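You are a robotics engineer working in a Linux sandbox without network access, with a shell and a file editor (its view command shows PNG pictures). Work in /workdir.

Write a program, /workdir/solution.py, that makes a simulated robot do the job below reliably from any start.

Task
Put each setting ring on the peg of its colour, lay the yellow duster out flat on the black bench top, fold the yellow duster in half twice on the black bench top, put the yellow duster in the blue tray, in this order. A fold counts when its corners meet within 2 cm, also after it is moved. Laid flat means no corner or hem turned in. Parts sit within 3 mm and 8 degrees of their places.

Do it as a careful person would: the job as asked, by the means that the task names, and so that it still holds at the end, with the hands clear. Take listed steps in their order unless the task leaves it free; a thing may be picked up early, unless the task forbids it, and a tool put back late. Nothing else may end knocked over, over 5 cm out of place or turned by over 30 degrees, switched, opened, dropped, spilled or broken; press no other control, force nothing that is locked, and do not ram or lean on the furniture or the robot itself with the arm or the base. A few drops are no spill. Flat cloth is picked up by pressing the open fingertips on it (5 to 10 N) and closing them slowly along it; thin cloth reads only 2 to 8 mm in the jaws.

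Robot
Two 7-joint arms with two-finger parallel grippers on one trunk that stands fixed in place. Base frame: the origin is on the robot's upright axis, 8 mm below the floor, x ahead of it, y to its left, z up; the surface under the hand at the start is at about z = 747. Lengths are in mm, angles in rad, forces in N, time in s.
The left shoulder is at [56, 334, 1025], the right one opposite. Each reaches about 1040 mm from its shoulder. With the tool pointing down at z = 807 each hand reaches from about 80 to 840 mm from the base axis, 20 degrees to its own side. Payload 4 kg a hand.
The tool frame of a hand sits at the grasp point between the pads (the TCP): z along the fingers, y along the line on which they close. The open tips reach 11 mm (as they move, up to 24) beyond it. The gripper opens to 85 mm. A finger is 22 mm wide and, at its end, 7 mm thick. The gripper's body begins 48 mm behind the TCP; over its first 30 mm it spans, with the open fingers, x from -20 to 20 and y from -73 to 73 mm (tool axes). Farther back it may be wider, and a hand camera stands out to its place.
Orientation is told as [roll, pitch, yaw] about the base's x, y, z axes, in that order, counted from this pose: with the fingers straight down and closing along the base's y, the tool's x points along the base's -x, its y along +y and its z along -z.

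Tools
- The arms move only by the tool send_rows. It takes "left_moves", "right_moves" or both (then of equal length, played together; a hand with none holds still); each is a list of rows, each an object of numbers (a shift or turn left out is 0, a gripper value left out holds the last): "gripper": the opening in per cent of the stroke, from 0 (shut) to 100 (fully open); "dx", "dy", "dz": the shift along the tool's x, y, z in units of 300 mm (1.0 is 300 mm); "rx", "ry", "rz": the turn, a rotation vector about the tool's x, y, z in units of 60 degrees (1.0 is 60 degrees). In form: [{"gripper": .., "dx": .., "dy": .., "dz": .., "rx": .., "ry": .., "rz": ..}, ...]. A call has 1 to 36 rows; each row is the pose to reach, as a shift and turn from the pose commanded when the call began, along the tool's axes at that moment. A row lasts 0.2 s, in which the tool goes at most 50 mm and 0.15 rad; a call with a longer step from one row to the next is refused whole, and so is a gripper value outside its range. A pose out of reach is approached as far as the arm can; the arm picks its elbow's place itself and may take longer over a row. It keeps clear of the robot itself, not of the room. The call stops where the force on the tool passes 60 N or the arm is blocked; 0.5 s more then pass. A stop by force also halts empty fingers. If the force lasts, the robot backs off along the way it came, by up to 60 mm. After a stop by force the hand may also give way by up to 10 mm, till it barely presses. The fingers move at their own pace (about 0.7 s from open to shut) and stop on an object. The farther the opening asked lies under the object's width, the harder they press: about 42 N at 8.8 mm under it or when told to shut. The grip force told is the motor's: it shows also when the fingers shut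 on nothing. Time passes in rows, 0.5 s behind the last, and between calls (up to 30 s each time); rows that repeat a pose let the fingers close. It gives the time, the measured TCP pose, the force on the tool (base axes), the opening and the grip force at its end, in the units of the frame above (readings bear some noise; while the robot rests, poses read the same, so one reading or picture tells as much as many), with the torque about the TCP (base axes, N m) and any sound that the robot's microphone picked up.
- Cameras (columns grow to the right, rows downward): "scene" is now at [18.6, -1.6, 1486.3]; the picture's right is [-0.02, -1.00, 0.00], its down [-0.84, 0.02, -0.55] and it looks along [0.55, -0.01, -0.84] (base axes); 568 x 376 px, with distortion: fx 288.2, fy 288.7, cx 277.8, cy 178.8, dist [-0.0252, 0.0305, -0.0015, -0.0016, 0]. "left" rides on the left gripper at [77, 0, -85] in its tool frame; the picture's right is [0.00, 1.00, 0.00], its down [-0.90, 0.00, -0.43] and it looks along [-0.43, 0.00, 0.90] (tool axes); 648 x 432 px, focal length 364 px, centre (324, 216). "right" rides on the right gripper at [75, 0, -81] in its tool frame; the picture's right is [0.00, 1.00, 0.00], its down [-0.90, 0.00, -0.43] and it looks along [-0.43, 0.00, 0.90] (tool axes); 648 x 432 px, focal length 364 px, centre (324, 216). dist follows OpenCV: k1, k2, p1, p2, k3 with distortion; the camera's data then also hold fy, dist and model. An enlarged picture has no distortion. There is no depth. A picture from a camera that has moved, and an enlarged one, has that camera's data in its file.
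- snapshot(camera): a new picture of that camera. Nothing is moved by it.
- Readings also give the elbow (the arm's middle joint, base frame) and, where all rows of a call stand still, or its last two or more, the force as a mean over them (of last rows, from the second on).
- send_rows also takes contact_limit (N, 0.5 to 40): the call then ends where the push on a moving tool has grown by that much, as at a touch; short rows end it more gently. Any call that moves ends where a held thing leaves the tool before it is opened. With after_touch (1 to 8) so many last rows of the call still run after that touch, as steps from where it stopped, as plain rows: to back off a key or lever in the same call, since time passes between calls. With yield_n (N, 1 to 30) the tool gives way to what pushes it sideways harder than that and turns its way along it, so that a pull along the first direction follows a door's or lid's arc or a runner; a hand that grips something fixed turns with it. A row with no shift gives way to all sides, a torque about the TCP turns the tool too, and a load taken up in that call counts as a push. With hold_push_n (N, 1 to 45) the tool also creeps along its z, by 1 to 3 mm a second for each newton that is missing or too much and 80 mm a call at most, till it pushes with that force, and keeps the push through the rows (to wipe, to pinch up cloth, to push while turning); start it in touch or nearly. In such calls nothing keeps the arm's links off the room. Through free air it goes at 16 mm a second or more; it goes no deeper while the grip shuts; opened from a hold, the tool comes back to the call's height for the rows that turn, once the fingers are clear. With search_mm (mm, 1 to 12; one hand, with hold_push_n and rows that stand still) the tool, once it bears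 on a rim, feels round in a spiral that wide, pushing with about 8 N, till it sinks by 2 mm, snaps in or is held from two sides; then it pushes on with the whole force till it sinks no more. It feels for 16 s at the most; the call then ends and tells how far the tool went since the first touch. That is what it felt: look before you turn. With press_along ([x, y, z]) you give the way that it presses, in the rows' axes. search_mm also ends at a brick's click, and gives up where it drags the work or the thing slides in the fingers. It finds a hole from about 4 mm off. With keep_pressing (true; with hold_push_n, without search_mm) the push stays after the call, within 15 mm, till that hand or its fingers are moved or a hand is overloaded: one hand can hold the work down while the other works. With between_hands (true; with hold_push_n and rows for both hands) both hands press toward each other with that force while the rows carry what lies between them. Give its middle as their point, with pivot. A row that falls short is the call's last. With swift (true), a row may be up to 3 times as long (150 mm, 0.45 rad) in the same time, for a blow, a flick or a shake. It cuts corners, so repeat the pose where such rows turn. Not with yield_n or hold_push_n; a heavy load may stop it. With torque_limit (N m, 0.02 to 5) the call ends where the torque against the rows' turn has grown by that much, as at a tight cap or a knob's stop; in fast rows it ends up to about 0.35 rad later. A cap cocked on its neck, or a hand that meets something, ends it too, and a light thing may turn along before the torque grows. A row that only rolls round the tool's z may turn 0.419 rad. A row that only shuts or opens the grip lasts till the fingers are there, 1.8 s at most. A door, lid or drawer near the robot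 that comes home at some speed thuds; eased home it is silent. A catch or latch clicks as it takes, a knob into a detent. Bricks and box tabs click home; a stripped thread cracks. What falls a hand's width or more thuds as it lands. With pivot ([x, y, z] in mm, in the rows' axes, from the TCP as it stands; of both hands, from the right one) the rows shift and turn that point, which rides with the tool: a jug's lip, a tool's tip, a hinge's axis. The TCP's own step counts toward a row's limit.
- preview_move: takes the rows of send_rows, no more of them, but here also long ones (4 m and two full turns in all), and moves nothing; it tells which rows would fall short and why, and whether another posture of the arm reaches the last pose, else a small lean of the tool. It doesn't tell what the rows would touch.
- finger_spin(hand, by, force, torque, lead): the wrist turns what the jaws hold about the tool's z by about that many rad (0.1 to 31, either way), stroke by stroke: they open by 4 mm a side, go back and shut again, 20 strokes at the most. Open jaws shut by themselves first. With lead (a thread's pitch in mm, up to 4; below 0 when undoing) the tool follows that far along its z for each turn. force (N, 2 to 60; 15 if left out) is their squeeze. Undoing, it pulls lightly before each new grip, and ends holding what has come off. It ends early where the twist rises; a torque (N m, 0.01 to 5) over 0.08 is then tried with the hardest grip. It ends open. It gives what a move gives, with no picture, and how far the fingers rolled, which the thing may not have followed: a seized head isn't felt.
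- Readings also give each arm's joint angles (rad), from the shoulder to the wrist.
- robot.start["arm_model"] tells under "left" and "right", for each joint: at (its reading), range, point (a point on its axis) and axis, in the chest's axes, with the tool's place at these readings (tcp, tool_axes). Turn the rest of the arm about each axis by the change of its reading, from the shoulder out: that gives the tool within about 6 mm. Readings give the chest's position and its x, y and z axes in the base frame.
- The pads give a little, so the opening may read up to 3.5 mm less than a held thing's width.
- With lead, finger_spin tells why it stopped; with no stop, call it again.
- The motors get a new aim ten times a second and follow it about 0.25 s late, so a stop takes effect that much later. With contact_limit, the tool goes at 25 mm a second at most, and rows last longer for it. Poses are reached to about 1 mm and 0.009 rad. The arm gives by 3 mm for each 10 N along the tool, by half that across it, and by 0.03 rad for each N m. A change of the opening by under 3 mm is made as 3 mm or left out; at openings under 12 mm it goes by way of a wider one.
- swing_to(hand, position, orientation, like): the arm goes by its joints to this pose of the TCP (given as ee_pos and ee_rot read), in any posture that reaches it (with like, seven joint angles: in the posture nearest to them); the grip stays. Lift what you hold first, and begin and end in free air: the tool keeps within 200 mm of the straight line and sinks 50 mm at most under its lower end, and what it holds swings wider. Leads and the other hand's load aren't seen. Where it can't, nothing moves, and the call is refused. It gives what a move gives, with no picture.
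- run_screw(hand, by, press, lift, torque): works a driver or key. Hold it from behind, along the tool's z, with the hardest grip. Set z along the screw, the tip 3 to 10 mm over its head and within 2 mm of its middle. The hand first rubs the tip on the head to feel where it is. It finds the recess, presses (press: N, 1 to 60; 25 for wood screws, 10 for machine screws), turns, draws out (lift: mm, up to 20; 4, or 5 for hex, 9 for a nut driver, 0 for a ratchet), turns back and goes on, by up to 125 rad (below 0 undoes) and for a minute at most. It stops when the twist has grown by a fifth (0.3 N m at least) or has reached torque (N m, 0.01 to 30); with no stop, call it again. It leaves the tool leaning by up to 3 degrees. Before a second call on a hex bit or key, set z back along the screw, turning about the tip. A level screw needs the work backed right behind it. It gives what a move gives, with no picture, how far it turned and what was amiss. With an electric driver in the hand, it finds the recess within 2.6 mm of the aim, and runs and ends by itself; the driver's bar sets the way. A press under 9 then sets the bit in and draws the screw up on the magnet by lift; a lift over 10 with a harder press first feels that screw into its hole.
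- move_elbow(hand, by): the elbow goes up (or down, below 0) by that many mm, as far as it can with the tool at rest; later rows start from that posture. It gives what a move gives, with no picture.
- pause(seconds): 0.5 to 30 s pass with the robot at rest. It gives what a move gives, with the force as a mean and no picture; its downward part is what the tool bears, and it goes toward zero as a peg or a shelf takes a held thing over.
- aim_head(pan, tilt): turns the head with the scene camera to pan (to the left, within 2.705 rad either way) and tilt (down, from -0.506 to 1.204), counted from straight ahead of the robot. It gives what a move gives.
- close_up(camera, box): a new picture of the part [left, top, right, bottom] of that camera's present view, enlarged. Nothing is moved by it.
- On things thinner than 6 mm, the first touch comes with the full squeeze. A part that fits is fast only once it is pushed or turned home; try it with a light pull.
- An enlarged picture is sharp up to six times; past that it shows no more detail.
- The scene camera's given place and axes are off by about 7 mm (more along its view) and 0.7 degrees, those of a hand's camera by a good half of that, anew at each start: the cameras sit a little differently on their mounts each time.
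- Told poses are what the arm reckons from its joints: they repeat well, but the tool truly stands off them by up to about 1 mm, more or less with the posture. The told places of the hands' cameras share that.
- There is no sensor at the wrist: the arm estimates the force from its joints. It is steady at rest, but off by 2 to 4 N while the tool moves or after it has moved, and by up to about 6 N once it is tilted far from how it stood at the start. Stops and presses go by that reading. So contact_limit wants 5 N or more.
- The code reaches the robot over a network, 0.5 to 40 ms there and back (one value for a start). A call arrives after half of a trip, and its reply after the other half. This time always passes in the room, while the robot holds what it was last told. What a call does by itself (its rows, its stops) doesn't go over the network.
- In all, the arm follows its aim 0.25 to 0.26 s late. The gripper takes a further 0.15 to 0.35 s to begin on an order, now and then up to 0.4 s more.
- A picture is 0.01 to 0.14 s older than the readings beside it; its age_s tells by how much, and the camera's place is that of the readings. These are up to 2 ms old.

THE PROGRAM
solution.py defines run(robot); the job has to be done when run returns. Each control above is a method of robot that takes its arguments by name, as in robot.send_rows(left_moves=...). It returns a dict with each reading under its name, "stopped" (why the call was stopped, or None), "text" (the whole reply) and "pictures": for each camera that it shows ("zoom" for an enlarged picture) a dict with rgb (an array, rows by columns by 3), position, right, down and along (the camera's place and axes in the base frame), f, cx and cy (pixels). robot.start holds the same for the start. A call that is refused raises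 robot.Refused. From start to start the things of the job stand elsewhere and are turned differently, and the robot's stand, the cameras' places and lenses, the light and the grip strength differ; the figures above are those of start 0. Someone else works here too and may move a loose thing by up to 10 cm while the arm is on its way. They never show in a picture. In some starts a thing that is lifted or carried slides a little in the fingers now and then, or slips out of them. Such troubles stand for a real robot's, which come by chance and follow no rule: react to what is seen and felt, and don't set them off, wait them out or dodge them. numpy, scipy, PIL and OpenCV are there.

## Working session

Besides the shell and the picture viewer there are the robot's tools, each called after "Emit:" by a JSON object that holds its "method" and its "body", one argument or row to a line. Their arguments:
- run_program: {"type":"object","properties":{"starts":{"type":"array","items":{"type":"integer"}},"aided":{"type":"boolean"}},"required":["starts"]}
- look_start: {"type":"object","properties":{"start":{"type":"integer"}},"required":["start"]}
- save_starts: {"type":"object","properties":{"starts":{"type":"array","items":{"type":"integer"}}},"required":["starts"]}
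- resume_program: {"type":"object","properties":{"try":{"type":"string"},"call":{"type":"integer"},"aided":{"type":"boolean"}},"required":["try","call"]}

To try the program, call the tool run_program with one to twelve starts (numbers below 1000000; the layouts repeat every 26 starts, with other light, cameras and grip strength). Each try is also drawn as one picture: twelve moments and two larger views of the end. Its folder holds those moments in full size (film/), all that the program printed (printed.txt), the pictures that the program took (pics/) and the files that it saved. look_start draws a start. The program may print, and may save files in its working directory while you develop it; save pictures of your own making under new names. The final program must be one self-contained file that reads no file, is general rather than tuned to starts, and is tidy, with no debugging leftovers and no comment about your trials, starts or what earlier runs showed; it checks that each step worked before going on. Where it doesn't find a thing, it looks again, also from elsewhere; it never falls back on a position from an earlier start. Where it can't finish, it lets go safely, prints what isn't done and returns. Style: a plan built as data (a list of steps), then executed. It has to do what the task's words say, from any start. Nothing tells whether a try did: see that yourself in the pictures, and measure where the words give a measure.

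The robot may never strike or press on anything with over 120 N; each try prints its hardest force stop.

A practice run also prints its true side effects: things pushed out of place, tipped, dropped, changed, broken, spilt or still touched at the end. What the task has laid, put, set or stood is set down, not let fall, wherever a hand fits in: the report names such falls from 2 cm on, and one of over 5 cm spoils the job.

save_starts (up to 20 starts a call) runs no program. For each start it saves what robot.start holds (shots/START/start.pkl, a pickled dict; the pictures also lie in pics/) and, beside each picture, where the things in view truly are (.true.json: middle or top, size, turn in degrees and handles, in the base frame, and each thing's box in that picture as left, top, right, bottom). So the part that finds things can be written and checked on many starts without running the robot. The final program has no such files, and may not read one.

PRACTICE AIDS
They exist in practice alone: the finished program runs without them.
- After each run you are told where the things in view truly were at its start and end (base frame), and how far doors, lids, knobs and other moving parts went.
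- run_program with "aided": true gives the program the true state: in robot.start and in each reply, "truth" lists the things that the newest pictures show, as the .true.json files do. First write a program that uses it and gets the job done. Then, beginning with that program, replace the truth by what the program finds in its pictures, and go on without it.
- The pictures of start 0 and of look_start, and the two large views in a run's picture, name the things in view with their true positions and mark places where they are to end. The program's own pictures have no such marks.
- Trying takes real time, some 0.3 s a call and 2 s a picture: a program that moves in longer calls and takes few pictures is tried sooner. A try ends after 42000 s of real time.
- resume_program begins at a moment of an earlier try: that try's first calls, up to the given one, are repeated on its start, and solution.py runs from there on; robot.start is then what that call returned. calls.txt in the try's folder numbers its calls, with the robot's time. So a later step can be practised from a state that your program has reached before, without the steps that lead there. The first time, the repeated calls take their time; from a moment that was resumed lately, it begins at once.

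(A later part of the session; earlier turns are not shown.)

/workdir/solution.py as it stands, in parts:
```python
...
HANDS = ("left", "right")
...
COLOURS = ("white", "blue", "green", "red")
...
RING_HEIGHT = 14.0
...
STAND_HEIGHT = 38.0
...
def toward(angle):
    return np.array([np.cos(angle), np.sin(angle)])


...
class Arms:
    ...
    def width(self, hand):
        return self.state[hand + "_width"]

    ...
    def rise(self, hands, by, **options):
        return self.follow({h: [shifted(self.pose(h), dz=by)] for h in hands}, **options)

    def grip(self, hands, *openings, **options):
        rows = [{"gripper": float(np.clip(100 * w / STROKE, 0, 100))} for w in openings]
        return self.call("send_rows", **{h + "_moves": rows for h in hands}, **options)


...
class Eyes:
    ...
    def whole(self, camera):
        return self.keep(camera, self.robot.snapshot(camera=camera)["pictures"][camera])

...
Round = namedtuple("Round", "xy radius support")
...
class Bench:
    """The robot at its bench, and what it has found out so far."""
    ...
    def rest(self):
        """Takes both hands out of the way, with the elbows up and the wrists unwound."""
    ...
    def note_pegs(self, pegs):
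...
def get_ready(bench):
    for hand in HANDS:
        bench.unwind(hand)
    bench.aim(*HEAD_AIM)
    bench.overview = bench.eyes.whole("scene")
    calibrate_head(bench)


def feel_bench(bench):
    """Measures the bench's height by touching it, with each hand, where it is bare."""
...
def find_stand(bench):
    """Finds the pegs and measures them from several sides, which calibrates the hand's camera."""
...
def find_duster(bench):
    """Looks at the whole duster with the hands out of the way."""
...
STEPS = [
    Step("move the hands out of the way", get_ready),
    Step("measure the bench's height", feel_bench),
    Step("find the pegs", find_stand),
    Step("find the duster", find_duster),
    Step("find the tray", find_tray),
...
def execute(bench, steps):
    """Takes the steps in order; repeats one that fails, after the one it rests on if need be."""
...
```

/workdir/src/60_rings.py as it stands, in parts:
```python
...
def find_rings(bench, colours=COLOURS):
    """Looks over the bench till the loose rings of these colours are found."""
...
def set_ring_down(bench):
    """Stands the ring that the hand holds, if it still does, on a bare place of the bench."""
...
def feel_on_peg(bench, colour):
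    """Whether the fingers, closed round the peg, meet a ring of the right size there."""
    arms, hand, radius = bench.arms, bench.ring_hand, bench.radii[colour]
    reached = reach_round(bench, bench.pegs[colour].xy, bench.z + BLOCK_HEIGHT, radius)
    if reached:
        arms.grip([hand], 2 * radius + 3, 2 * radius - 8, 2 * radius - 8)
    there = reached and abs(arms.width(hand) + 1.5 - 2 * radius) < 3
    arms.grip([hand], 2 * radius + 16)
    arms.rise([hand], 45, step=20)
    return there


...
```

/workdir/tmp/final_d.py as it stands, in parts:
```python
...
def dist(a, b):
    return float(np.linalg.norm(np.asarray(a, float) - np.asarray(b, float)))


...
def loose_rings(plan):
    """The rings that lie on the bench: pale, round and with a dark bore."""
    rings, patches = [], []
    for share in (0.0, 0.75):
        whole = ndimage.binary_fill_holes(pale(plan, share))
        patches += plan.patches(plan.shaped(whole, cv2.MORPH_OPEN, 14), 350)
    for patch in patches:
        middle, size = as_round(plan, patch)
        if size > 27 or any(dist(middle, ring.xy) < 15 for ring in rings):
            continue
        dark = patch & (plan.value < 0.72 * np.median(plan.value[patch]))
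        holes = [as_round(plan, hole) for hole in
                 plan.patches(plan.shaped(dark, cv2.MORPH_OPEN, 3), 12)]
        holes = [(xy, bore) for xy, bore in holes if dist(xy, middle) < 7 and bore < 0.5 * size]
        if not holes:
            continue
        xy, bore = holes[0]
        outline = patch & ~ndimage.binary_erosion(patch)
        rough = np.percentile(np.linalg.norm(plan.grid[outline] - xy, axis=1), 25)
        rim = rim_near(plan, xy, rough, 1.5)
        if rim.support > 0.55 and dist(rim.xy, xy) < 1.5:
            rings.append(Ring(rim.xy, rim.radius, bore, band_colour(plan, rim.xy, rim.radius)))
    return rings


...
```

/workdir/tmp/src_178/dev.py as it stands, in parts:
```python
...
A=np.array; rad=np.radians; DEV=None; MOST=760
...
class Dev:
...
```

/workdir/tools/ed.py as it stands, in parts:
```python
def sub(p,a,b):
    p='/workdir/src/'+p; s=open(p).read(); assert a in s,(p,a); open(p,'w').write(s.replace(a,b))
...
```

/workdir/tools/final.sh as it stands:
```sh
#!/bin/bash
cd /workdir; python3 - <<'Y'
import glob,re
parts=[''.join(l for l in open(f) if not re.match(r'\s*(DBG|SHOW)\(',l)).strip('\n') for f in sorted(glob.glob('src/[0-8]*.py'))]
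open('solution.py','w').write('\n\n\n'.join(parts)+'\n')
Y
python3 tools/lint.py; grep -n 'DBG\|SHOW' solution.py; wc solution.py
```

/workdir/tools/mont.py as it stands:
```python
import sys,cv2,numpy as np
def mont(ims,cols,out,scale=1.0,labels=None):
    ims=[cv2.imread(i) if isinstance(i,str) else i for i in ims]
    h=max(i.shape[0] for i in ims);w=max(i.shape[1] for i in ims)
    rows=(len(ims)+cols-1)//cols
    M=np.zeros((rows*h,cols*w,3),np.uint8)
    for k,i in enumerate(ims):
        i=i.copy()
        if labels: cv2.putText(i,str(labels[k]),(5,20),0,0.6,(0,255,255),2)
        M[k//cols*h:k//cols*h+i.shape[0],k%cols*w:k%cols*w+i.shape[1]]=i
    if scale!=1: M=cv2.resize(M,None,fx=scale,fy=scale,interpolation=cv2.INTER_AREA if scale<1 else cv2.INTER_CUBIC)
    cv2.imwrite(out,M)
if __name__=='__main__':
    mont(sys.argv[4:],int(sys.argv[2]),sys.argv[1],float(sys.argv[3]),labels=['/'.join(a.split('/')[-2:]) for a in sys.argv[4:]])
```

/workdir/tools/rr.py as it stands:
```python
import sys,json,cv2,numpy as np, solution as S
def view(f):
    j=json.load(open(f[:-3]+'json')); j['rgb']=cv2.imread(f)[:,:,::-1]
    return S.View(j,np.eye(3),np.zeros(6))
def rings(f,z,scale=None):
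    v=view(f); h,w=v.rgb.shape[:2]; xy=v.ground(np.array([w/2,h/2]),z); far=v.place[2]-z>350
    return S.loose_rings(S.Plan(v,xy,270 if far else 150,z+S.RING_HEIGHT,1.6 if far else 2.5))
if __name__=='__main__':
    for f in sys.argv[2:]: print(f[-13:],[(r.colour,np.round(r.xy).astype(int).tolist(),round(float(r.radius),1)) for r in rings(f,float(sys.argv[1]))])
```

View /workdir/tmp/a.png

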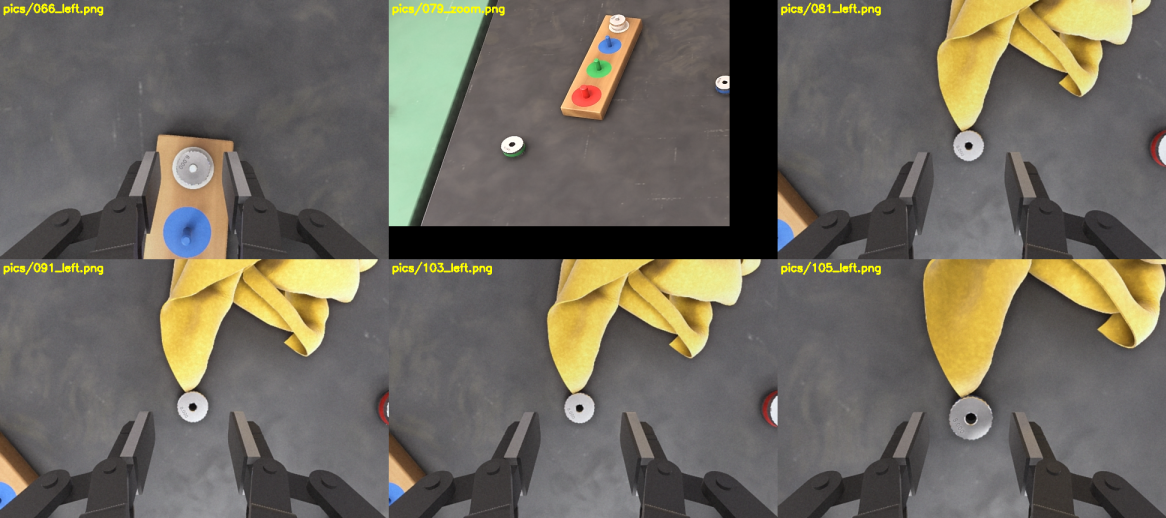

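```bash
cd /workdir; export PYTHONPATH=$PYTHONPATH:tools:.; python3 - <<'E'
from ed import *
sub('40_finding.py','''    rings, patches = [], []
''','''    rings, patches, margin = [], [], ~ndimage.binary_erosion(plan.seen, iterations=2)
''')
sub('40_finding.py','''        if size > 27 or any(dist(middle, ring.xy) < 15 for ring in rings):''','''        if size > 27 or margin[patch].any() or any(dist(middle, ring.xy) < 15 for ring in rings):''')
sub('40_finding.py','''"""The rings that lie on the bench: pale, round and with a dark bore."""''','''"""The rings that lie on the bench, wholly in view: pale, round and with a dark bore."""''')
E
tools/final.sh; awk 'length>110' solution.py; cp solution.py tmp/final_d.py; python3 tools/rr.py 742 runs/180_start306/pics/{079_zoom,081_left}.png; tools/exp.sh again
```

```text
 2025 11378 94855 solution.py
/079_zoom.png [('green', [640, 389], 16.3)]
/081_left.png [(None, [767, 85], 15.2)]
```

Emit:
{"method": "run_program", "body": {
  "starts": [304,306,328,330,331,333,335,337],
  "aided": true
}}

```text
start 304: the program crashed; ended at 397 s after 269 calls; force stops 0; side effects: none; picture: runs/181_start304/film.png
truly, at the start (base frame, mm): wooden peg stand middle [507.0, 169.0, 762.0], turned -160.0 degrees; white-banded setting ring middle [371.0, 271.0, 750.0], turned 44.0 degrees; blue-banded setting ring middle [516.0, 274.0, 750.0], turned -138.0 degrees; green-banded setting ring middle [634.0, 437.0, 750.0], turned -1.0 degrees; red-banded setting ring middle [655.0, 374.0, 750.0], turned 176.0 degrees; yellow duster middle [754.0, -90.0, 762.0], its own corners [[679.0, -64.0, 748.0], [660.0, -170.0, 744.0], [799.0, -68.0, 770.0], [780.0, 50.0, 744.0]], 24% lying open; black bench top top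 [653.0, -48.0, 743.0], turned -86.0 degrees; tray top [729.0, -386.0, 747.0], turned -67.0 degrees; blue tray middle [729.0, -386.0, 756.0], turned -67.0 degrees; orange rubber stop middle [496.0, 668.0, 752.0], turned -86.0 degrees; brass thumb nut middle [561.0, 672.0, 751.0], turned -86.0 degrees; brass thumb nut middle [626.0, 676.0, 751.0], turned -86.0 degrees
truly, at the end (base frame, mm): wooden peg stand middle [505.0, 170.0, 762.0], turned -160.0 degrees; white-banded setting ring middle [585.0, 198.0, 768.0], turned -40.0 degrees; blue-banded setting ring middle [538.0, 181.0, 768.0], turned 129.0 degrees; green-banded setting ring middle [486.0, 163.0, 768.0], turned -40.0 degrees; red-banded setting ring middle [429.0, 143.0, 768.0], turned 145.0 degrees; yellow duster middle [754.0, -90.0, 762.0], its own corners [[679.0, -64.0, 748.0], [660.0, -170.0, 744.0], [799.0, -68.0, 770.0], [780.0, 50.0, 744.0]], 24% lying open; black bench top top [653.0, -48.0, 743.0], turned -86.0 degrees; tray top [729.0, -386.0, 747.0], turned -67.0 degrees; brass thumb nut middle [363.0, 709.0, 751.0], turned -86.0 degrees; orange rubber stop middle [496.0, 668.0, 752.0], turned -86.0 degrees
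# 44 Could not put the white ring on its peg this time: stopped in row 8 (left hand): the held thing left the tool; the commanded pose is now the measured one
# 73 Could not put the blue ring on its peg this time: stopped in row 4 (left hand): the held thing left the tool; the commanded pose is now the measured one
# 87 Could not put the blue ring on its peg this time: stopped in row 4 (left hand): the held thing left the tool; the commanded pose is now the measured one
# 150 Could not put the blue ring on its peg this time: stopped in row 6 (left hand): the held thing left the tool; the commanded pose is now the measured one
# 165 Could not put the blue ring on its peg this time: stopped in row 5 (left hand): the held thing left the tool; the commanded pose is now the measured one
# 197 Could not put the green ring on its peg this time: stopped in row 7 (left hand): the held thing left the tool; the commanded pose is now the measured one
# 212 Could not put the green ring on its peg this time: the green ring has shifted in the fingers
All steps are done.
practice build

start 306: the program crashed; ended at 202 s after 129 calls; force stops 0; side effects: none; picture: runs/181_start306/film.png
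truly, at the start (base frame, mm): wooden peg stand middle [807.0, 286.0, 761.0], turned 171.0 degrees; white-banded setting ring middle [474.0, 243.0, 749.0], turned 170.0 degrees; blue-banded setting ring middle [763.0, 87.0, 749.0], turned 162.0 degrees; green-banded setting ring middle [635.0, 393.0, 749.0], turned -120.0 degrees; red-banded setting ring middle [609.0, -49.0, 749.0], turned -146.0 degrees; yellow duster middle [810.0, -62.0, 766.0], its own corners [[738.0, -22.0, 743.0], [742.0, -155.0, 743.0], [856.0, -44.0, 800.0], [778.0, 81.0, 752.0]], 20% lying open; black bench top top [707.0, -102.0, 742.0], turned -88.0 degrees; tray top [823.0, -390.0, 746.0], turned -60.0 degrees; blue tray middle [823.0, -390.0, 754.0], turned -60.0 degrees
truly, at the end (base frame, mm): wooden peg stand middle [808.0, 286.0, 761.0], turned 171.0 degrees; white-banded setting ring middle [892.0, 272.0, 767.0], turned 169.0 degrees; blue-banded setting ring middle [843.0, 281.0, 767.0], turned -153.0 degrees; green-banded setting ring middle [789.0, 289.0, 767.0], turned -130.0 degrees; red-banded setting ring middle [729.0, 298.0, 767.0], turned -115.0 degrees; yellow duster middle [810.0, -62.0, 766.0], its own corners [[738.0, -22.0, 743.0], [742.0, -155.0, 743.0], [856.0, -44.0, 800.0], [776.0, 81.0, 752.0]], 20% lying open; black bench top top [707.0, -102.0, 742.0], turned -88.0 degrees; tray top [823.0, -390.0, 746.0], turned -60.0 degrees; brass thumb nut middle [440.0, 664.0, 750.0], turned -88.0 degrees; blue push knob middle [432.0, 734.0, 755.0], turned -88.0 degrees
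# 44 Could not put the white ring on its peg this time: stopped in row 5 (left hand): the held thing left the tool; the commanded pose is now the measured one
All steps are done.
practice build

start 328: the program crashed; ended at 186 s after 124 calls; force stops 0; side effects: none; picture: runs/181_start328/film.png
truly, at the start (base frame, mm): wooden peg stand middle [712.0, 391.0, 764.0], turned 94.0 degrees; white-banded setting ring middle [550.0, 397.0, 752.0], turned 92.0 degrees; blue-banded setting ring middle [463.0, 253.0, 752.0], turned 161.0 degrees; green-banded setting ring middle [616.0, 162.0, 752.0], turned -133.0 degrees; red-banded setting ring middle [352.0, 325.0, 752.0], turned -49.0 degrees; yellow duster middle [825.0, 29.0, 764.0], its own corners [[750.0, 85.0, 746.0], [702.0, -43.0, 746.0], [921.0, 15.0, 746.0], [911.0, 149.0, 746.0]], 29% lying open; black bench top top [673.0, 50.0, 745.0], turned -87.0 degrees; tray top [602.0, -308.0, 749.0], turned -69.0 degrees; blue tray middle [602.0, -308.0, 758.0], turned -69.0 degrees
truly, at the end (base frame, mm): wooden peg stand middle [710.0, 390.0, 764.0], turned 94.0 degrees; white-banded setting ring middle [716.0, 305.0, 770.0], turned 31.0 degrees; blue-banded setting ring middle [712.0, 355.0, 770.0], turned -79.0 degrees; green-banded setting ring middle [709.0, 409.0, 770.0], turned -63.0 degrees; red-banded setting ring middle [705.0, 469.0, 770.0], turned -52.0 degrees; yellow duster middle [825.0, 29.0, 764.0], its own corners [[750.0, 85.0, 746.0], [702.0, -43.0, 746.0], [921.0, 15.0, 746.0], [911.0, 149.0, 746.0]], 29% lying open; black bench top top [673.0, 50.0, 745.0], turned -87.0 degrees; tray top [602.0, -308.0, 749.0], turned -69.0 degrees; blue tray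 middle [602.0, -308.0, 758.0], turned -69.0 degrees
# 61 Could not put the blue ring on its peg this time: the blue ring has shifted in the fingers
All steps are done.
practice build

start 330: the program crashed; ended at 309 s after 206 calls; force stops 0; side effects: none; picture: runs/181_start330/film.png
truly, at the start (base frame, mm): wooden peg stand middle [507.0, 169.0, 764.0], turned -160.0 degrees; white-banded setting ring middle [371.0, 271.0, 752.0], turned 44.0 degrees; blue-banded setting ring middle [516.0, 274.0, 752.0], turned -138.0 degrees; green-banded setting ring middle [634.0, 437.0, 752.0], turned -1.0 degrees; red-banded setting ring middle [655.0, 374.0, 752.0], turned 176.0 degrees; yellow duster middle [754.0, -90.0, 764.0], its own corners [[679.0, -64.0, 750.0], [660.0, -170.0, 746.0], [799.0, -68.0, 772.0], [780.0, 49.0, 746.0]], 24% lying open; black bench top top [653.0, -48.0, 745.0], turned -86.0 degrees; tray top [729.0, -386.0, 749.0], turned -67.0 degrees; orange rubber stop middle [496.0, 668.0, 754.0], turned -86.0 degrees; brass thumb nut middle [561.0, 672.0, 753.0], turned -86.0 degrees; brass thumb nut middle [626.0, 676.0, 753.0], turned -86.0 degrees
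truly, at the end (base frame, mm): wooden peg stand middle [506.0, 169.0, 764.0], turned -160.0 degrees; white-banded setting ring middle [586.0, 198.0, 770.0], turned 40.0 degrees; blue-banded setting ring middle [539.0, 181.0, 770.0], turned 96.0 degrees; green-banded setting ring middle [487.0, 162.0, 770.0], turned 1.0 degrees; red-banded setting ring middle [431.0, 141.0, 770.0], turned 145.0 degrees; yellow duster middle [754.0, -90.0, 764.0], its own corners [[679.0, -64.0, 750.0], [660.0, -170.0, 746.0], [799.0, -68.0, 772.0], [780.0, 49.0, 746.0]], 24% lying open; black bench top top [653.0, -48.0, 745.0], turned -86.0 degrees; tray top [729.0, -386.0, 749.0], turned -67.0 degrees; brass thumb nut middle [363.0, 709.0, 753.0], turned -86.0 degrees; orange rubber stop middle [496.0, 668.0, 754.0], turned -86.0 degrees
# 61 Could not put the blue ring on its peg this time: stopped in row 5 (left hand): the held thing left the tool; the commanded pose is now the measured one
# 82 Could not put the blue ring on its peg this time: stopped in row 4 (left hand): the held thing left the tool; the commanded pose is now the measured one
All steps are done.
practice build

start 331: the program crashed; ended at 180 s after 118 calls; force stops 0; side effects: none; picture: runs/181_start331/film.png
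truly, at the start (base frame, mm): wooden peg stand middle [742.0, 303.0, 757.0], turned 170.0 degrees; white-banded setting ring middle [603.0, 168.0, 745.0], turned 58.0 degrees; blue-banded setting ring middle [608.0, 401.0, 745.0], turned -133.0 degrees; green-banded setting ring middle [433.0, 195.0, 745.0], turned -71.0 degrees; red-banded setting ring middle [552.0, 228.0, 745.0], turned -30.0 degrees; yellow duster middle [770.0, -43.0, 758.0], its own corners [[674.0, 1.0, 739.0], [684.0, -142.0, 739.0], [820.0, -24.0, 739.0], [795.0, 82.0, 739.0]], 24% lying open; black bench top top [673.0, -39.0, 738.0], turned -85.0 degrees; tray top [646.0, -402.0, 742.0], turned -108.0 degrees; blue tray middle [646.0, -402.0, 751.0], turned -108.0 degrees
truly, at the end (base frame, mm): wooden peg stand middle [741.0, 303.0, 757.0], turned 170.0 degrees; white-banded setting ring middle [813.0, 291.0, 769.0], turned 86.0 degrees; blue-banded setting ring middle [776.0, 297.0, 763.0], turned -143.0 degrees; green-banded setting ring middle [721.0, 307.0, 763.0], turned -42.0 degrees; red-banded setting ring middle [662.0, 317.0, 763.0], turned -20.0 degrees; yellow duster middle [770.0, -43.0, 758.0], its own corners [[674.0, 1.0, 739.0], [684.0, -142.0, 739.0], [820.0, -24.0, 739.0], [795.0, 82.0, 739.0]], 24% lying open; black bench top top [673.0, -39.0, 738.0], turned -85.0 degrees; tray top [646.0, -402.0, 742.0], turned -108.0 degrees; brass thumb nut middle [362.0, 710.0, 746.0], turned -85.0 degrees; blue tray middle [646.0, -402.0, 751.0], turned -108.0 degrees; orange rubber stop middle [496.0, 673.0, 747.0], turned -85.0 degrees
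# 45 Could not put the white ring on its peg this time: stopped in row 2 (left hand): the held thing left the tool; the commanded pose is now the measured one
All steps are done.
practice build

start 333: the program crashed; ended at 354 s after 220 calls; force stops 0; side effects: none; picture: runs/181_start333/film.png
truly, at the start (base frame, mm): wooden peg stand middle [754.0, 88.0, 768.0], turned -171.0 degrees; white-banded setting ring middle [413.0, 89.0, 756.0], turned -162.0 degrees; blue-banded setting ring middle [554.0, 306.0, 756.0], turned -42.0 degrees; green-banded setting ring middle [480.0, 392.0, 756.0], turned 30.0 degrees; red-banded setting ring middle [695.0, 232.0, 756.0], turned 119.0 degrees; yellow duster middle [759.0, -171.0, 768.0], its own corners [[685.0, -107.0, 749.0], [652.0, -241.0, 749.0], [804.0, -199.0, 749.0], [775.0, -65.0, 754.0]], 26% lying open; black bench top top [683.0, -105.0, 749.0], turned -92.0 degrees; tray top [568.0, -379.0, 753.0], turned -60.0 degrees; blue tray middle [568.0, -379.0, 761.0], turned -60.0 degrees
truly, at the end (base frame, mm): wooden peg stand middle [754.0, 88.0, 768.0], turned -171.0 degrees; white-banded setting ring middle [838.0, 101.0, 774.0], turned 71.0 degrees; blue-banded setting ring middle [788.0, 94.0, 774.0], turned -57.0 degrees; green-banded setting ring middle [734.0, 85.0, 774.0], turned 62.0 degrees; red-banded setting ring middle [674.0, 75.0, 774.0], turned 105.0 degrees; yellow duster middle [759.0, -171.0, 768.0], its own corners [[685.0, -107.0, 749.0], [652.0, -241.0, 749.0], [804.0, -199.0, 749.0], [775.0, -65.0, 754.0]], 26% lying open; black bench top top [683.0, -105.0, 749.0], turned -92.0 degrees; tray top [568.0, -379.0, 753.0], turned -60.0 degrees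; blue tray middle [568.0, -379.0, 761.0], turned -60.0 degrees; brass thumb nut middle [465.0, 676.0, 757.0], turned -92.0 degrees
# 42 Could not put the white ring on its peg this time: the white ring is no longer where it was seen
# 59 Could not put the white ring on its peg this time: stopped in row 5 (left hand): the held thing left the tool; the commanded pose is now the measured one
# 159 Could not put the green ring on its peg this time: stopped in row 6 (left hand): the held thing left the tool; the commanded pose is now the measured one
# 175 Could not put the green ring on its peg this time: stopped in row 5 (left hand): the held thing left the tool; the commanded pose is now the measured one
All steps are done.
practice build

start 335: the program crashed; ended at 160 s after 112 calls; force stops 0; side effects: none; picture: runs/181_start335/film.png
truly, at the start (base frame, mm): wooden peg stand middle [732.0, 161.0, 763.0], turned 57.0 degrees; white-banded setting ring middle [725.0, 367.0, 751.0], turned 51.0 degrees; blue-banded setting ring middle [415.0, -32.0, 751.0], turned -45.0 degrees; green-banded setting ring middle [388.0, 146.0, 751.0], turned -48.0 degrees; red-banded setting ring middle [580.0, 74.0, 751.0], turned -139.0 degrees; yellow duster middle [804.0, -162.0, 764.0], its own corners [[730.0, -133.0, 745.0], [720.0, -261.0, 745.0], [854.0, -153.0, 745.0], [748.0, -75.0, 747.0]], 24% lying open; black bench top top [686.0, -157.0, 744.0], turned -86.0 degrees; tray top [698.0, -421.0, 748.0], turned -101.0 degrees; blue tray middle [698.0, -421.0, 757.0], turned -101.0 degrees; orange rubber stop middle [528.0, 559.0, 753.0], turned -86.0 degrees; brass thumb nut middle [593.0, 563.0, 752.0], turned -86.0 degrees; brass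 thumb nut middle [657.0, 568.0, 752.0], turned -86.0 degrees; brass thumb nut middle [395.0, 600.0, 752.0], turned -86.0 degrees
truly, at the end (base frame, mm): wooden peg stand middle [731.0, 160.0, 763.0], turned 57.0 degrees; white-banded setting ring middle [685.0, 89.0, 769.0], turned 72.0 degrees; blue-banded setting ring middle [712.0, 131.0, 769.0], turned 25.0 degrees; green-banded setting ring middle [742.0, 177.0, 769.0], turned -2.0 degrees; red-banded setting ring middle [775.0, 227.0, 769.0], turned -98.0 degrees; yellow duster middle [804.0, -162.0, 764.0], its own corners [[730.0, -133.0, 745.0], [720.0, -261.0, 745.0], [854.0, -153.0, 745.0], [748.0, -75.0, 747.0]], 24% lying open; black bench top top [686.0, -157.0, 744.0], turned -86.0 degrees; tray top [698.0, -421.0, 748.0], turned -101.0 degrees; brass thumb nut middle [395.0, 600.0, 752.0], turned -86.0 degrees; orange rubber stop middle [528.0, 559.0, 753.0], turned -86.0 degrees; blue push knob middle [385.0, 670.0, 757.0], turned -86.0 degrees; brass thumb nut middle [593.0, 563.0, 752.0], turned -86.0 degrees; slide table middle [485.0, 672.0, 755.0], turned -89.0 degrees
All steps are done.
practice build

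start 337: the program crashed; ended at 242 s after 169 calls; force stops 0; side effects: none; picture: runs/181_start337/film.png
truly, at the start (base frame, mm): wooden peg stand middle [388.0, 302.0, 756.0], turned 24.0 degrees; white-banded setting ring middle [701.0, 146.0, 744.0], turned -80.0 degrees; blue-banded setting ring middle [700.0, 279.0, 744.0], turned 134.0 degrees; green-banded setting ring middle [588.0, 163.0, 744.0], turned -74.0 degrees; red-banded setting ring middle [635.0, 105.0, 744.0], turned 67.0 degrees; yellow duster middle [761.0, -69.0, 761.0], its own corners [[684.0, -20.0, 738.0], [690.0, -172.0, 738.0], [802.0, -53.0, 769.0], [709.0, 38.0, 738.0]], 21% lying open; black bench top top [638.0, -89.0, 738.0], turned -87.0 degrees; tray top [631.0, -445.0, 741.0], turned -89.0 degrees; blue tray middle [631.0, -445.0, 750.0], turned -89.0 degrees
truly, at the end (base frame, mm): wooden peg stand middle [387.0, 303.0, 756.0], turned 25.0 degrees; white-banded setting ring middle [310.0, 267.0, 762.0], turned 172.0 degrees; blue-banded setting ring middle [355.0, 288.0, 762.0], turned 132.0 degrees; green-banded setting ring middle [406.0, 311.0, 762.0], turned 79.0 degrees; red-banded setting ring middle [460.0, 336.0, 762.0], turned 86.0 degrees; yellow duster middle [761.0, -69.0, 761.0], its own corners [[684.0, -20.0, 738.0], [690.0, -172.0, 738.0], [802.0, -53.0, 769.0], [709.0, 38.0, 738.0]], 21% lying open; black bench top top [638.0, -89.0, 738.0], turned -87.0 degrees; tray top [631.0, -445.0, 741.0], turned -89.0 degrees; brass thumb nut middle [362.0, 674.0, 745.0], turned -87.0 degrees; orange rubber stop middle [495.0, 630.0, 746.0], turned -87.0 degrees; blue tray middle [631.0, -445.0, 750.0], turned -89.0 degrees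; blue push knob middle [354.0, 744.0, 750.0], turned -87.0 degrees
# 78 Could not put the green ring on its peg this time: stopped in row 5 (left hand): the held thing left the tool; the commanded pose is now the measured one
# 92 Could not put the green ring on its peg this time: stopped in row 5 (left hand): the held thing left the tool; the commanded pose is now the measured one
# 107 Could not put the green ring on its peg this time: the green ring has shifted in the fingers
# 140 Could not put the red ring on its peg this time: stopped in row 4 (left hand): the held thing left the tool; the commanded pose is now the measured one
All steps are done.
practice build
```

```bash
cd /workdir; export PYTHONPATH=$PYTHONPATH:tools:.; cp tmp/final_d.py solution.py; sed -n '/SETBACK/,/STEP put the blue/p' runs/181_start331/log.txt | grep -v 'close_up' | cut -c1-125 | head -30; P=runs/181_start331/pics; F="$(ls $P/0[5-7]*_left.png | sed -n '2,4p') $(ls $P/*_left.png | tail -1)"; echo $F; python3 tools/mont.py tmp/a.png 2 0.8 $F
```

```text
#45 SETBACK stopped in row 2 (left hand): the held thing left the tool; the commanded pose is now the measured one
>> 46 send_ 16 1s t81.6 | l [816.9, 288.3, 847.4] y177 F[2.3, -1.0, -0.9] w16.0 e319 j-0.0 stopped in row 2 (left hand): the 
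>> 47 send_ 4 4s t88.5 | l [670.4, 321.4, 902.2] y178 F[1.9, -0.2, 0.4] w16.0 e340 j0.0
>> 48 swing 0 1s t91.0 | l [329.4, 399.9, 1030.3] y180 F[-0.5, -0.7, 0.9] w16.0 e334 j0.2
#48 STEP put the white ring on its peg
>> 49 send_ 1 1s t92.7 | l [329.6, 399.6, 1030.0] y180 F[-0.26, -0.78, 0.86] w85.2 e334 j0.2
>> 50 send_ 13 2s t95.8 | l [741.4, 303.1, 911.0] y178 F[-0.9, -0.7, -1.5] w85.2 e306 j0.1
>> 51 snapshot {'camera': 'left'}
#51 stand [220.5  66.1] [214.6  62. ] [ 0.3 -0.1]
>> 52 send_ 6 1s t98.5 | l [817.2, 289.4, 830.7] y177 F[1.8, -0.4, 0.1] w42.0 e299 j0.1
>> 53 send_ 12 2s t101.4 | l [816.9, 288.9, 784.3] y177 F[-1.6, 0.9, 0.0] w42.0 e299 j0.1
>> 54 send_ 3 1s t103.1 | l [816.9, 289.0, 784.3] y177 F[-1.51, 0.98, 0.03] w25.6 e299 j0.1
>> 55 send_ 1 1s t104.2 | l [816.9, 289.0, 784.3] y177 F[-1.54, 0.91, -0.02] w41.6 e299 j0.1
>> 56 send_ 3 1s t105.3 | l [817.0, 289.2, 830.1] y177 F[1.6, 1.3, 0.8] w41.6 e299 j0.1
#56 STEP put the blue ring on its peg
runs/181_start331/pics/055_left.png runs/181_start331/pics/064_left.png runs/181_start331/pics/073_left.png runs/181_start331/pics/139_left.png
```

View /workdir/tmp/a.png

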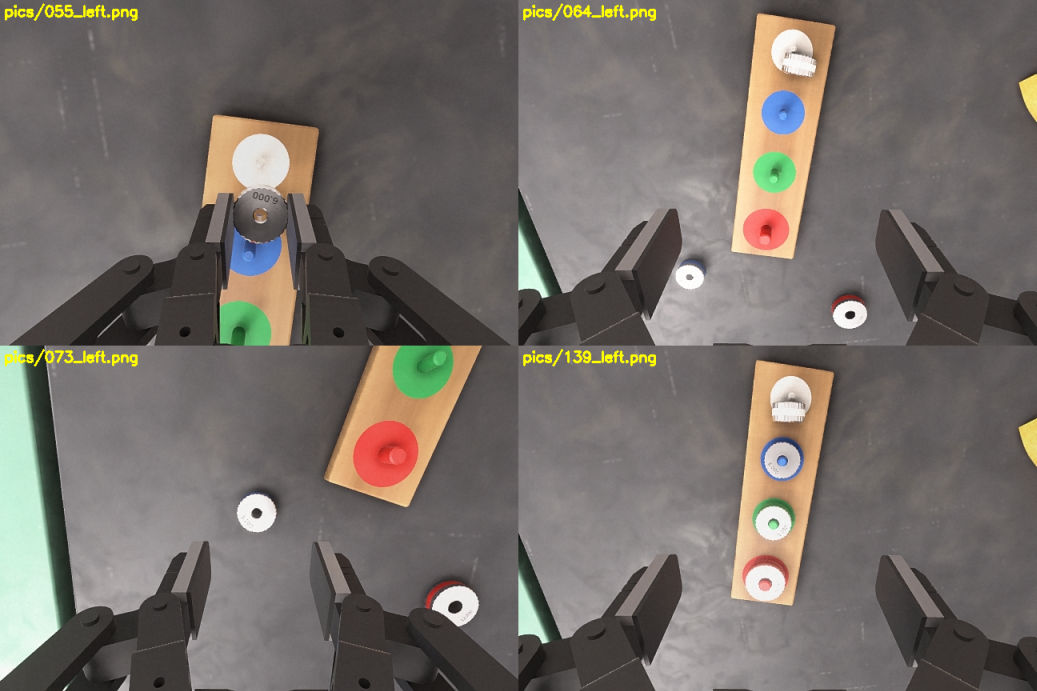

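```bash
cd /workdir; export PYTHONPATH=$PYTHONPATH:tools:.; grep -n '^RING_HEIGHT\|^STAND_HEIGHT\|^BLOCK_HEIGHT' solution.py; python3 - <<'E'
from ed import *
sub('60_rings.py','''    """Whether the fingers, closed round the peg, meet a ring of the right size there."""
    arms, hand, radius = bench.arms, bench.ring_hand, bench.radii[colour]
''','''    """Whether the fingers, closed round the peg, meet a ring of the right size there. One that
    they still meet higher up stands on its rim beside the peg, and is taken back to the bench."""
    arms, hand, radius = bench.arms, bench.ring_hand, bench.radii[colour]
    closing = 2 * radius + 3, 2 * radius - 8, 2 * radius - 8
''')
sub('60_rings.py','''        arms.grip([hand], 2 * radius + 3, 2 * radius - 8, 2 * radius - 8)
    there = reached and abs(arms.width(hand) + 1.5 - 2 * radius) < 3
    arms.grip([hand], 2 * radius + 16)
''','''        arms.grip([hand], *closing)
    there = reached and abs(arms.width(hand) + 1.5 - 2 * radius) < 3
    if there:
        arms.grip([hand], 2 * radius + 16)
        arms.rise([hand], RING_HEIGHT)
        arms.grip([hand], *closing)
        if arms.width(hand) > 2 * radius - 4:
            there, bench.put_back = False, partial(set_ring_down, bench)
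            arms.rise([hand], STAND_HEIGHT - RING_HEIGHT, step=10)
            set_ring_down(bench)
    arms.grip([hand], 2 * radius + 16)
''')
E
tools/final.sh; awk 'length>110' solution.py; cp solution.py tmp/final_e.py; tools/exp.sh <<'X'
MOST=330
def run(robot):
    r=Dev(robot,False); r.start=dict(r.start,pictures={}); b=Bench(r)
    for c in ('scene',*HANDS): b.eyes.whole(c)
    get_ready(b); feel_bench(b); b.ring_hand='left'; find_duster(b)
    s=r.T['wooden peg stand']; u=toward(np.radians(s['yaw']))
    b.note_pegs({c:Round(A(s['centre'][:2])+o*u,q,1.0) for c,o,q in zip(COLOURS,(-85,-35,20,80),(17,19,20,23))}); b.radii['white']=13.0
    def where(): b.rest(); r.snapshot(camera='scene'); w=r.T['white-banded setting ring']; return r.n,w['centre'],w.get('tilt')
    print('on rim:',feel_on_peg(b,'white'),where())
    find_stand(b); find_rings(b,COLOURS[1:]); execute(b,STEPS[6:10]); print(where())
    print('seated:',[feel_on_peg(b,c) for c in COLOURS],where()); raise SystemExit('practice build')
X
```

```text
38:RING_HEIGHT = 14.0
39:BLOCK_HEIGHT = 18.0
40:STAND_HEIGHT = 38.0
 2035 11434 95334 solution.py
```

Emit:
{"method": "resume_program", "body": {
  "try": "181_start331",
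  "call": 48,
  "aided": true
}}

```text
start 331: the program crashed; ended at 316 s after 152 calls; force stops 0; side effects: none; picture: runs/182_start331/film.png
truly, at the start (base frame, mm): wooden peg stand middle [742.0, 303.0, 757.0], turned 170.0 degrees; white-banded setting ring middle [603.0, 168.0, 745.0], turned 58.0 degrees; blue-banded setting ring middle [608.0, 401.0, 745.0], turned -133.0 degrees; green-banded setting ring middle [433.0, 195.0, 745.0], turned -71.0 degrees; red-banded setting ring middle [552.0, 228.0, 745.0], turned -30.0 degrees; yellow duster middle [770.0, -43.0, 758.0], its own corners [[674.0, 1.0, 739.0], [684.0, -142.0, 739.0], [820.0, -24.0, 739.0], [795.0, 82.0, 739.0]], 24% lying open; black bench top top [673.0, -39.0, 738.0], turned -85.0 degrees; tray top [646.0, -402.0, 742.0], turned -108.0 degrees; blue tray middle [646.0, -402.0, 751.0], turned -108.0 degrees
truly, at the end (base frame, mm): wooden peg stand middle [743.0, 303.0, 757.0], turned 170.0 degrees; white-banded setting ring middle [813.0, 287.0, 769.0], turned 81.0 degrees; blue-banded setting ring middle [777.0, 296.0, 763.0], turned -131.0 degrees; green-banded setting ring middle [723.0, 306.0, 763.0], turned -54.0 degrees; red-banded setting ring middle [663.0, 317.0, 763.0], turned -20.0 degrees; yellow duster middle [770.0, -43.0, 758.0], its own corners [[674.0, 1.0, 739.0], [684.0, -142.0, 739.0], [820.0, -24.0, 739.0], [795.0, 82.0, 739.0]], 24% lying open; black bench top top [673.0, -39.0, 738.0], turned -85.0 degrees; tray top [646.0, -402.0, 742.0], turned -108.0 degrees; brass thumb nut middle [362.0, 710.0, 746.0], turned -85.0 degrees; blue tray middle [646.0, -402.0, 751.0], turned -108.0 degrees
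on rim: True (28, [813.0, 289.0, 769.0], 90)
# 59 Could not put the blue ring on its peg this time: the blue ring is no longer where it was seen
All steps are done.
(118, [814.0, 288.0, 769.0], 90)
seated: [True, True, True, True] (152, [813.0, 287.0, 769.0], 90)
practice build
```

```bash
cd /workdir && cat tools/final.sh && cat tools/exp.sh && cat src/dev.py | head -120
```

```text
#!/bin/bash
cd /workdir; python3 - <<'Y'
import glob,re
parts=[''.join(l for l in open(f) if not re.match(r'\s*(DBG|SHOW)\(',l)).strip('\n') for f in sorted(glob.glob('src/[0-8]*.py'))]
open('solution.py','w').write('\n\n\n'.join(parts)+'\n')
Y
python3 tools/lint.py; grep -n 'DBG\|SHOW' solution.py; wc solution.py
#!/bin/bash
# solution.py = library + harness + experiment (stdin, or the last one with "again")
cd /workdir; [ "$1" = again ] || cat > tmp/exp.py
rm -f /tmp/variant_*; cat src/[0-8]*.py src/dev.py tmp/exp.py > solution.py; python3 tools/lint.py

# ---- development harness (not part of the final program) ----
import time, pickle
A=np.array; rad=np.radians; DEV=None; MOST=760
np.set_printoptions(precision=1,suppress=True,linewidth=200)
class Dev:
    def __init__(s,robot,verbose=True):
        s._r=robot; s.Refused=robot.Refused; s.n=0; s.start=robot.start; s.T={}; s.v=verbose; s.log=open('log.txt','w'); s.cam=None; s.t0=time.time()
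        if 'left_ee_pos' not in s.start: s.start=s.pause(seconds=0.5)
        s.note(s.start); globals()['DEV']=s; s.shapes=[]
    def note(s,o):
        for x in o.get('truth',[]): s.T[x['name']]=x
    def say(s,*a):
        print(*a,file=s.log,flush=True)
        if s.v: print(*a)
    def __getattr__(s,name):
        def f(**k):
            t=time.time()
            try: o=getattr(s._r,name)(**k)
            except s._r.Refused as e:
                s.say('>> REFUSED',name,e); raise
            s.n+=1; s.note(o)
            if s.n>MOST: raise SystemExit('dev guard')
            if 'left_ee_pos' in o:
                ex=[l for l in o['text'].split('\n') if not l.startswith(('t:','left_','right_','chest','head pan','left joints','right joints'))]
                nr=len(k.get('left_moves',k.get('right_moves',[])))
                s.say('>>',s.n,name[:5],nr,f"{time.time()-t:.0f}s t{o['t']}",*[f"| {h[0]} {o[h+'_ee_pos']} y{np.degrees(o[h+'_ee_rot'][2]):.0f} F{o.get(h+'_mean force',o[h+'_contact_force'])} w{o[h+'_width']} e{o[h+'_elbow'][1]:.0f} j{o[h+'_joint angles'][6]:.1f}" for h in HANDS if h+'_moves' in k or k.get('hand')==h or name=='pause'],*[e[:160] for e in ex])
            else: print('>>',s.n,name,k if name!='preview_move' else '',file=s.log,flush=True)
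            return o
        return f
    def see(s,P=None,r=220,name='',cam='scene'):
        if P is None or s.cam is None or cam!='scene':
            o=s.snapshot(camera=cam); c=o['pictures'][cam]
            if cam=='scene': s.cam=c
        else: c=s.cam
        if P is not None:
            d=A(P,float)-c['position']; z=d@c['along']; u=c['cx']+c['f']*(d@c['right'])/z; v=c['cy']+c['f']*(d@c['down'])/z
            H,W=c['rgb'].shape[:2]; h=min(r*c['f']/z,H/2); w=min(h*1.5,W/2); u=np.clip(u,w,W-w); v=np.clip(v,h,H-h)
            o=s.close_up(camera=cam,box=[int(u-w),int(v-h),int(u+w),int(v+h)]); c=o['pictures']['zoom']
        cv2.imwrite(f'v{s.n:03d}_{name}.png',c['rgb'][:,:,::-1]); s.tell(name); return c
    def tell(s,name=''):
        d=s.T.get('yellow duster')
        if d: s.say('   duster',name,A(d['own_corners']).astype(int).tolist(),'open',d['lies_open'],'top',d['top_z'],{k:v for k,v in d.items() if k not in('name','centre','corners','own_corners','lies_open','top_z')} or '')
    @property
    def C(s): return A(s.T['yellow duster']['own_corners'])[:,:2]
    @property
    def z(s): return s.T['black bench top']['top'][2]
PARK={'left':pose((330,400),1030,np.pi),'right':pose((330,-400),1030,np.pi)}
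def home(a):
    for h in HANDS:
        a.call('swing_to',hand=h,position=list(PARK[h][:3]),orientation=[0,0,float(np.pi)],like=[-0.25,0.15,0,1.9,0,1.1,0])
def park(a): a.follow({h:[PARK[h]] for h in HANDS})
def DBG(*a):
    if a[0]=='STEP':
        if a[1].startswith(('lay','pat','fold','put the duster')): save_state(DEV,a[2])
        a=a[:2]
    if a[0]=='SETBACK':
        print('#',DEV.n,end=' ')
        if not isinstance(a[1],Setback): import traceback; print(traceback.format_exc()[-600:])
    np.set_printoptions(precision=1,suppress=True,linewidth=200,legacy='1.25')
    f=lambda x: round(float(x),2) if isinstance(x,(float,np.floating)) else tuple(map(f,x)) if isinstance(x,tuple) else x
    t=' '.join(str(f(x)) for x in a).replace('array(','').replace('])',']')
    print(f'#{DEV.n}',t,file=DEV.log,flush=True)
def spread(r):
    C=A(r.T['yellow duster']['own_corners']); return [int(dist(C[i],C[j])) for i,j in ((0,1),(1,2),(2,3),(3,0),(0,2),(1,3))]
def SHOW(x):
    r=DEV
    if isinstance(x,View): cv2.imwrite(f'w{r.n:03d}.png',np.uint8(np.clip(x.rgb,0,255))[:,:,::-1]); return
    v=x.plan.view; im=np.uint8(np.clip(v.rgb,0,255))[:,:,::-1].copy(); z=x.plan.z
    for u in v.pixels(x.outline[::4],z): cv2.circle(im,tuple(np.round(u).astype(int)),0,(255,0,255),1)
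    for u in v.pixels(x.corners,z): cv2.circle(im,tuple(np.round(u).astype(int)),6,(0,255,0),1)
    d=r.T.get('yellow duster')
    if d:
        for i,c in enumerate(d['own_corners']):
            u=v.pixels(c[:2],c[2]).astype(int); cv2.circle(im,tuple(u),2,(0,0,255),-1); cv2.putText(im,str(i),tuple(u+6),0,0.5,(255,255,255),1)
        cv2.putText(im,f"{d['lies_open']} {spread(r)}",(65,im.shape[0]-8),0,0.7,(255,255,255),1); DBG('TRUE',d['lies_open'],spread(r),A(d['own_corners']).astype(int).tolist())
    cv2.imwrite(f'v{r.n:03d}.png',im)
    r.shapes.append(dict(n=r.n,rgb=np.uint8(np.clip(v.rgb,0,255)),place=v.place,axes=v.axes,lens=v.lens,z=z,outline=x.outline,truth=d)); pickle.dump(r.shapes,open('shapes.pkl','wb'))

KEEP=('z','front','outlines','pegs','ring_hand','head','duster_side','crease','edges','radii','seated')
def save_state(r,b):
    import base64
    d={k:getattr(b,k) for k in KEEP if hasattr(b,k)}; d['pegs']={c:tuple(p) for c,p in b.pegs.items()}; d['errors']=b.eyes.errors
    open(f'state{r.n:03d}.txt','w').write(base64.b64encode(pickle.dumps(d)).decode())
def load_state(r,text):
    import base64
    d=pickle.loads(base64.b64decode(text)); r.start=dict(r.start,pictures={}); b=Bench(r)
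    for c,e in d.pop('errors').items(): b.eyes.errors[c][:]=e
    d['pegs']={c:Round(*p) for c,p in d['pegs'].items()}; b.__dict__.update(d); p,n=b.edges[-1]; b.arms.wall=p-30*n,n
    for c in ('scene',*HANDS): b.eyes.whole(c)
    return b
def layers(r,way):
    C=A(r.T['yellow duster']['own_corners']); D=C-C.mean(0); return np.round(np.c_[D[:,:2]@toward(way),D[:,:2]@left_of(toward(way)),D[:,2]]).astype(int).tolist()
def snap(b,cam,name=''):
    v=b.eyes.whole(cam); cv2.imwrite(f'w{DEV.n:03d}{name}.png',np.uint8(np.clip(v.rgb,0,255))[:,:,::-1])
def side_cam(b,hand,xy,frm,d=200):
    # a low sideways look with a hand camera from heading frm
    seat,sight=b.eyes.seat(hand); p=pose(xy,b.z,wound(hand,xy,frm+np.pi),0.75*toward(frm)); p[:3]-=axes_of(p)@(seat+d*sight); p[2]=max(p[2],b.level(25)); b.go({hand:p},opening=85); b.eyes.whole(hand)
def zoom(b,cam,xy,half,h=10): SHOW(b.eyes.close(cam,xy,b.z+h,half))
def variant():
    import os
    for k in range(100):
        try: os.close(os.open(f'/tmp/variant_{k}',os.O_CREAT|os.O_EXCL)); return k
        except FileExistsError: pass
```

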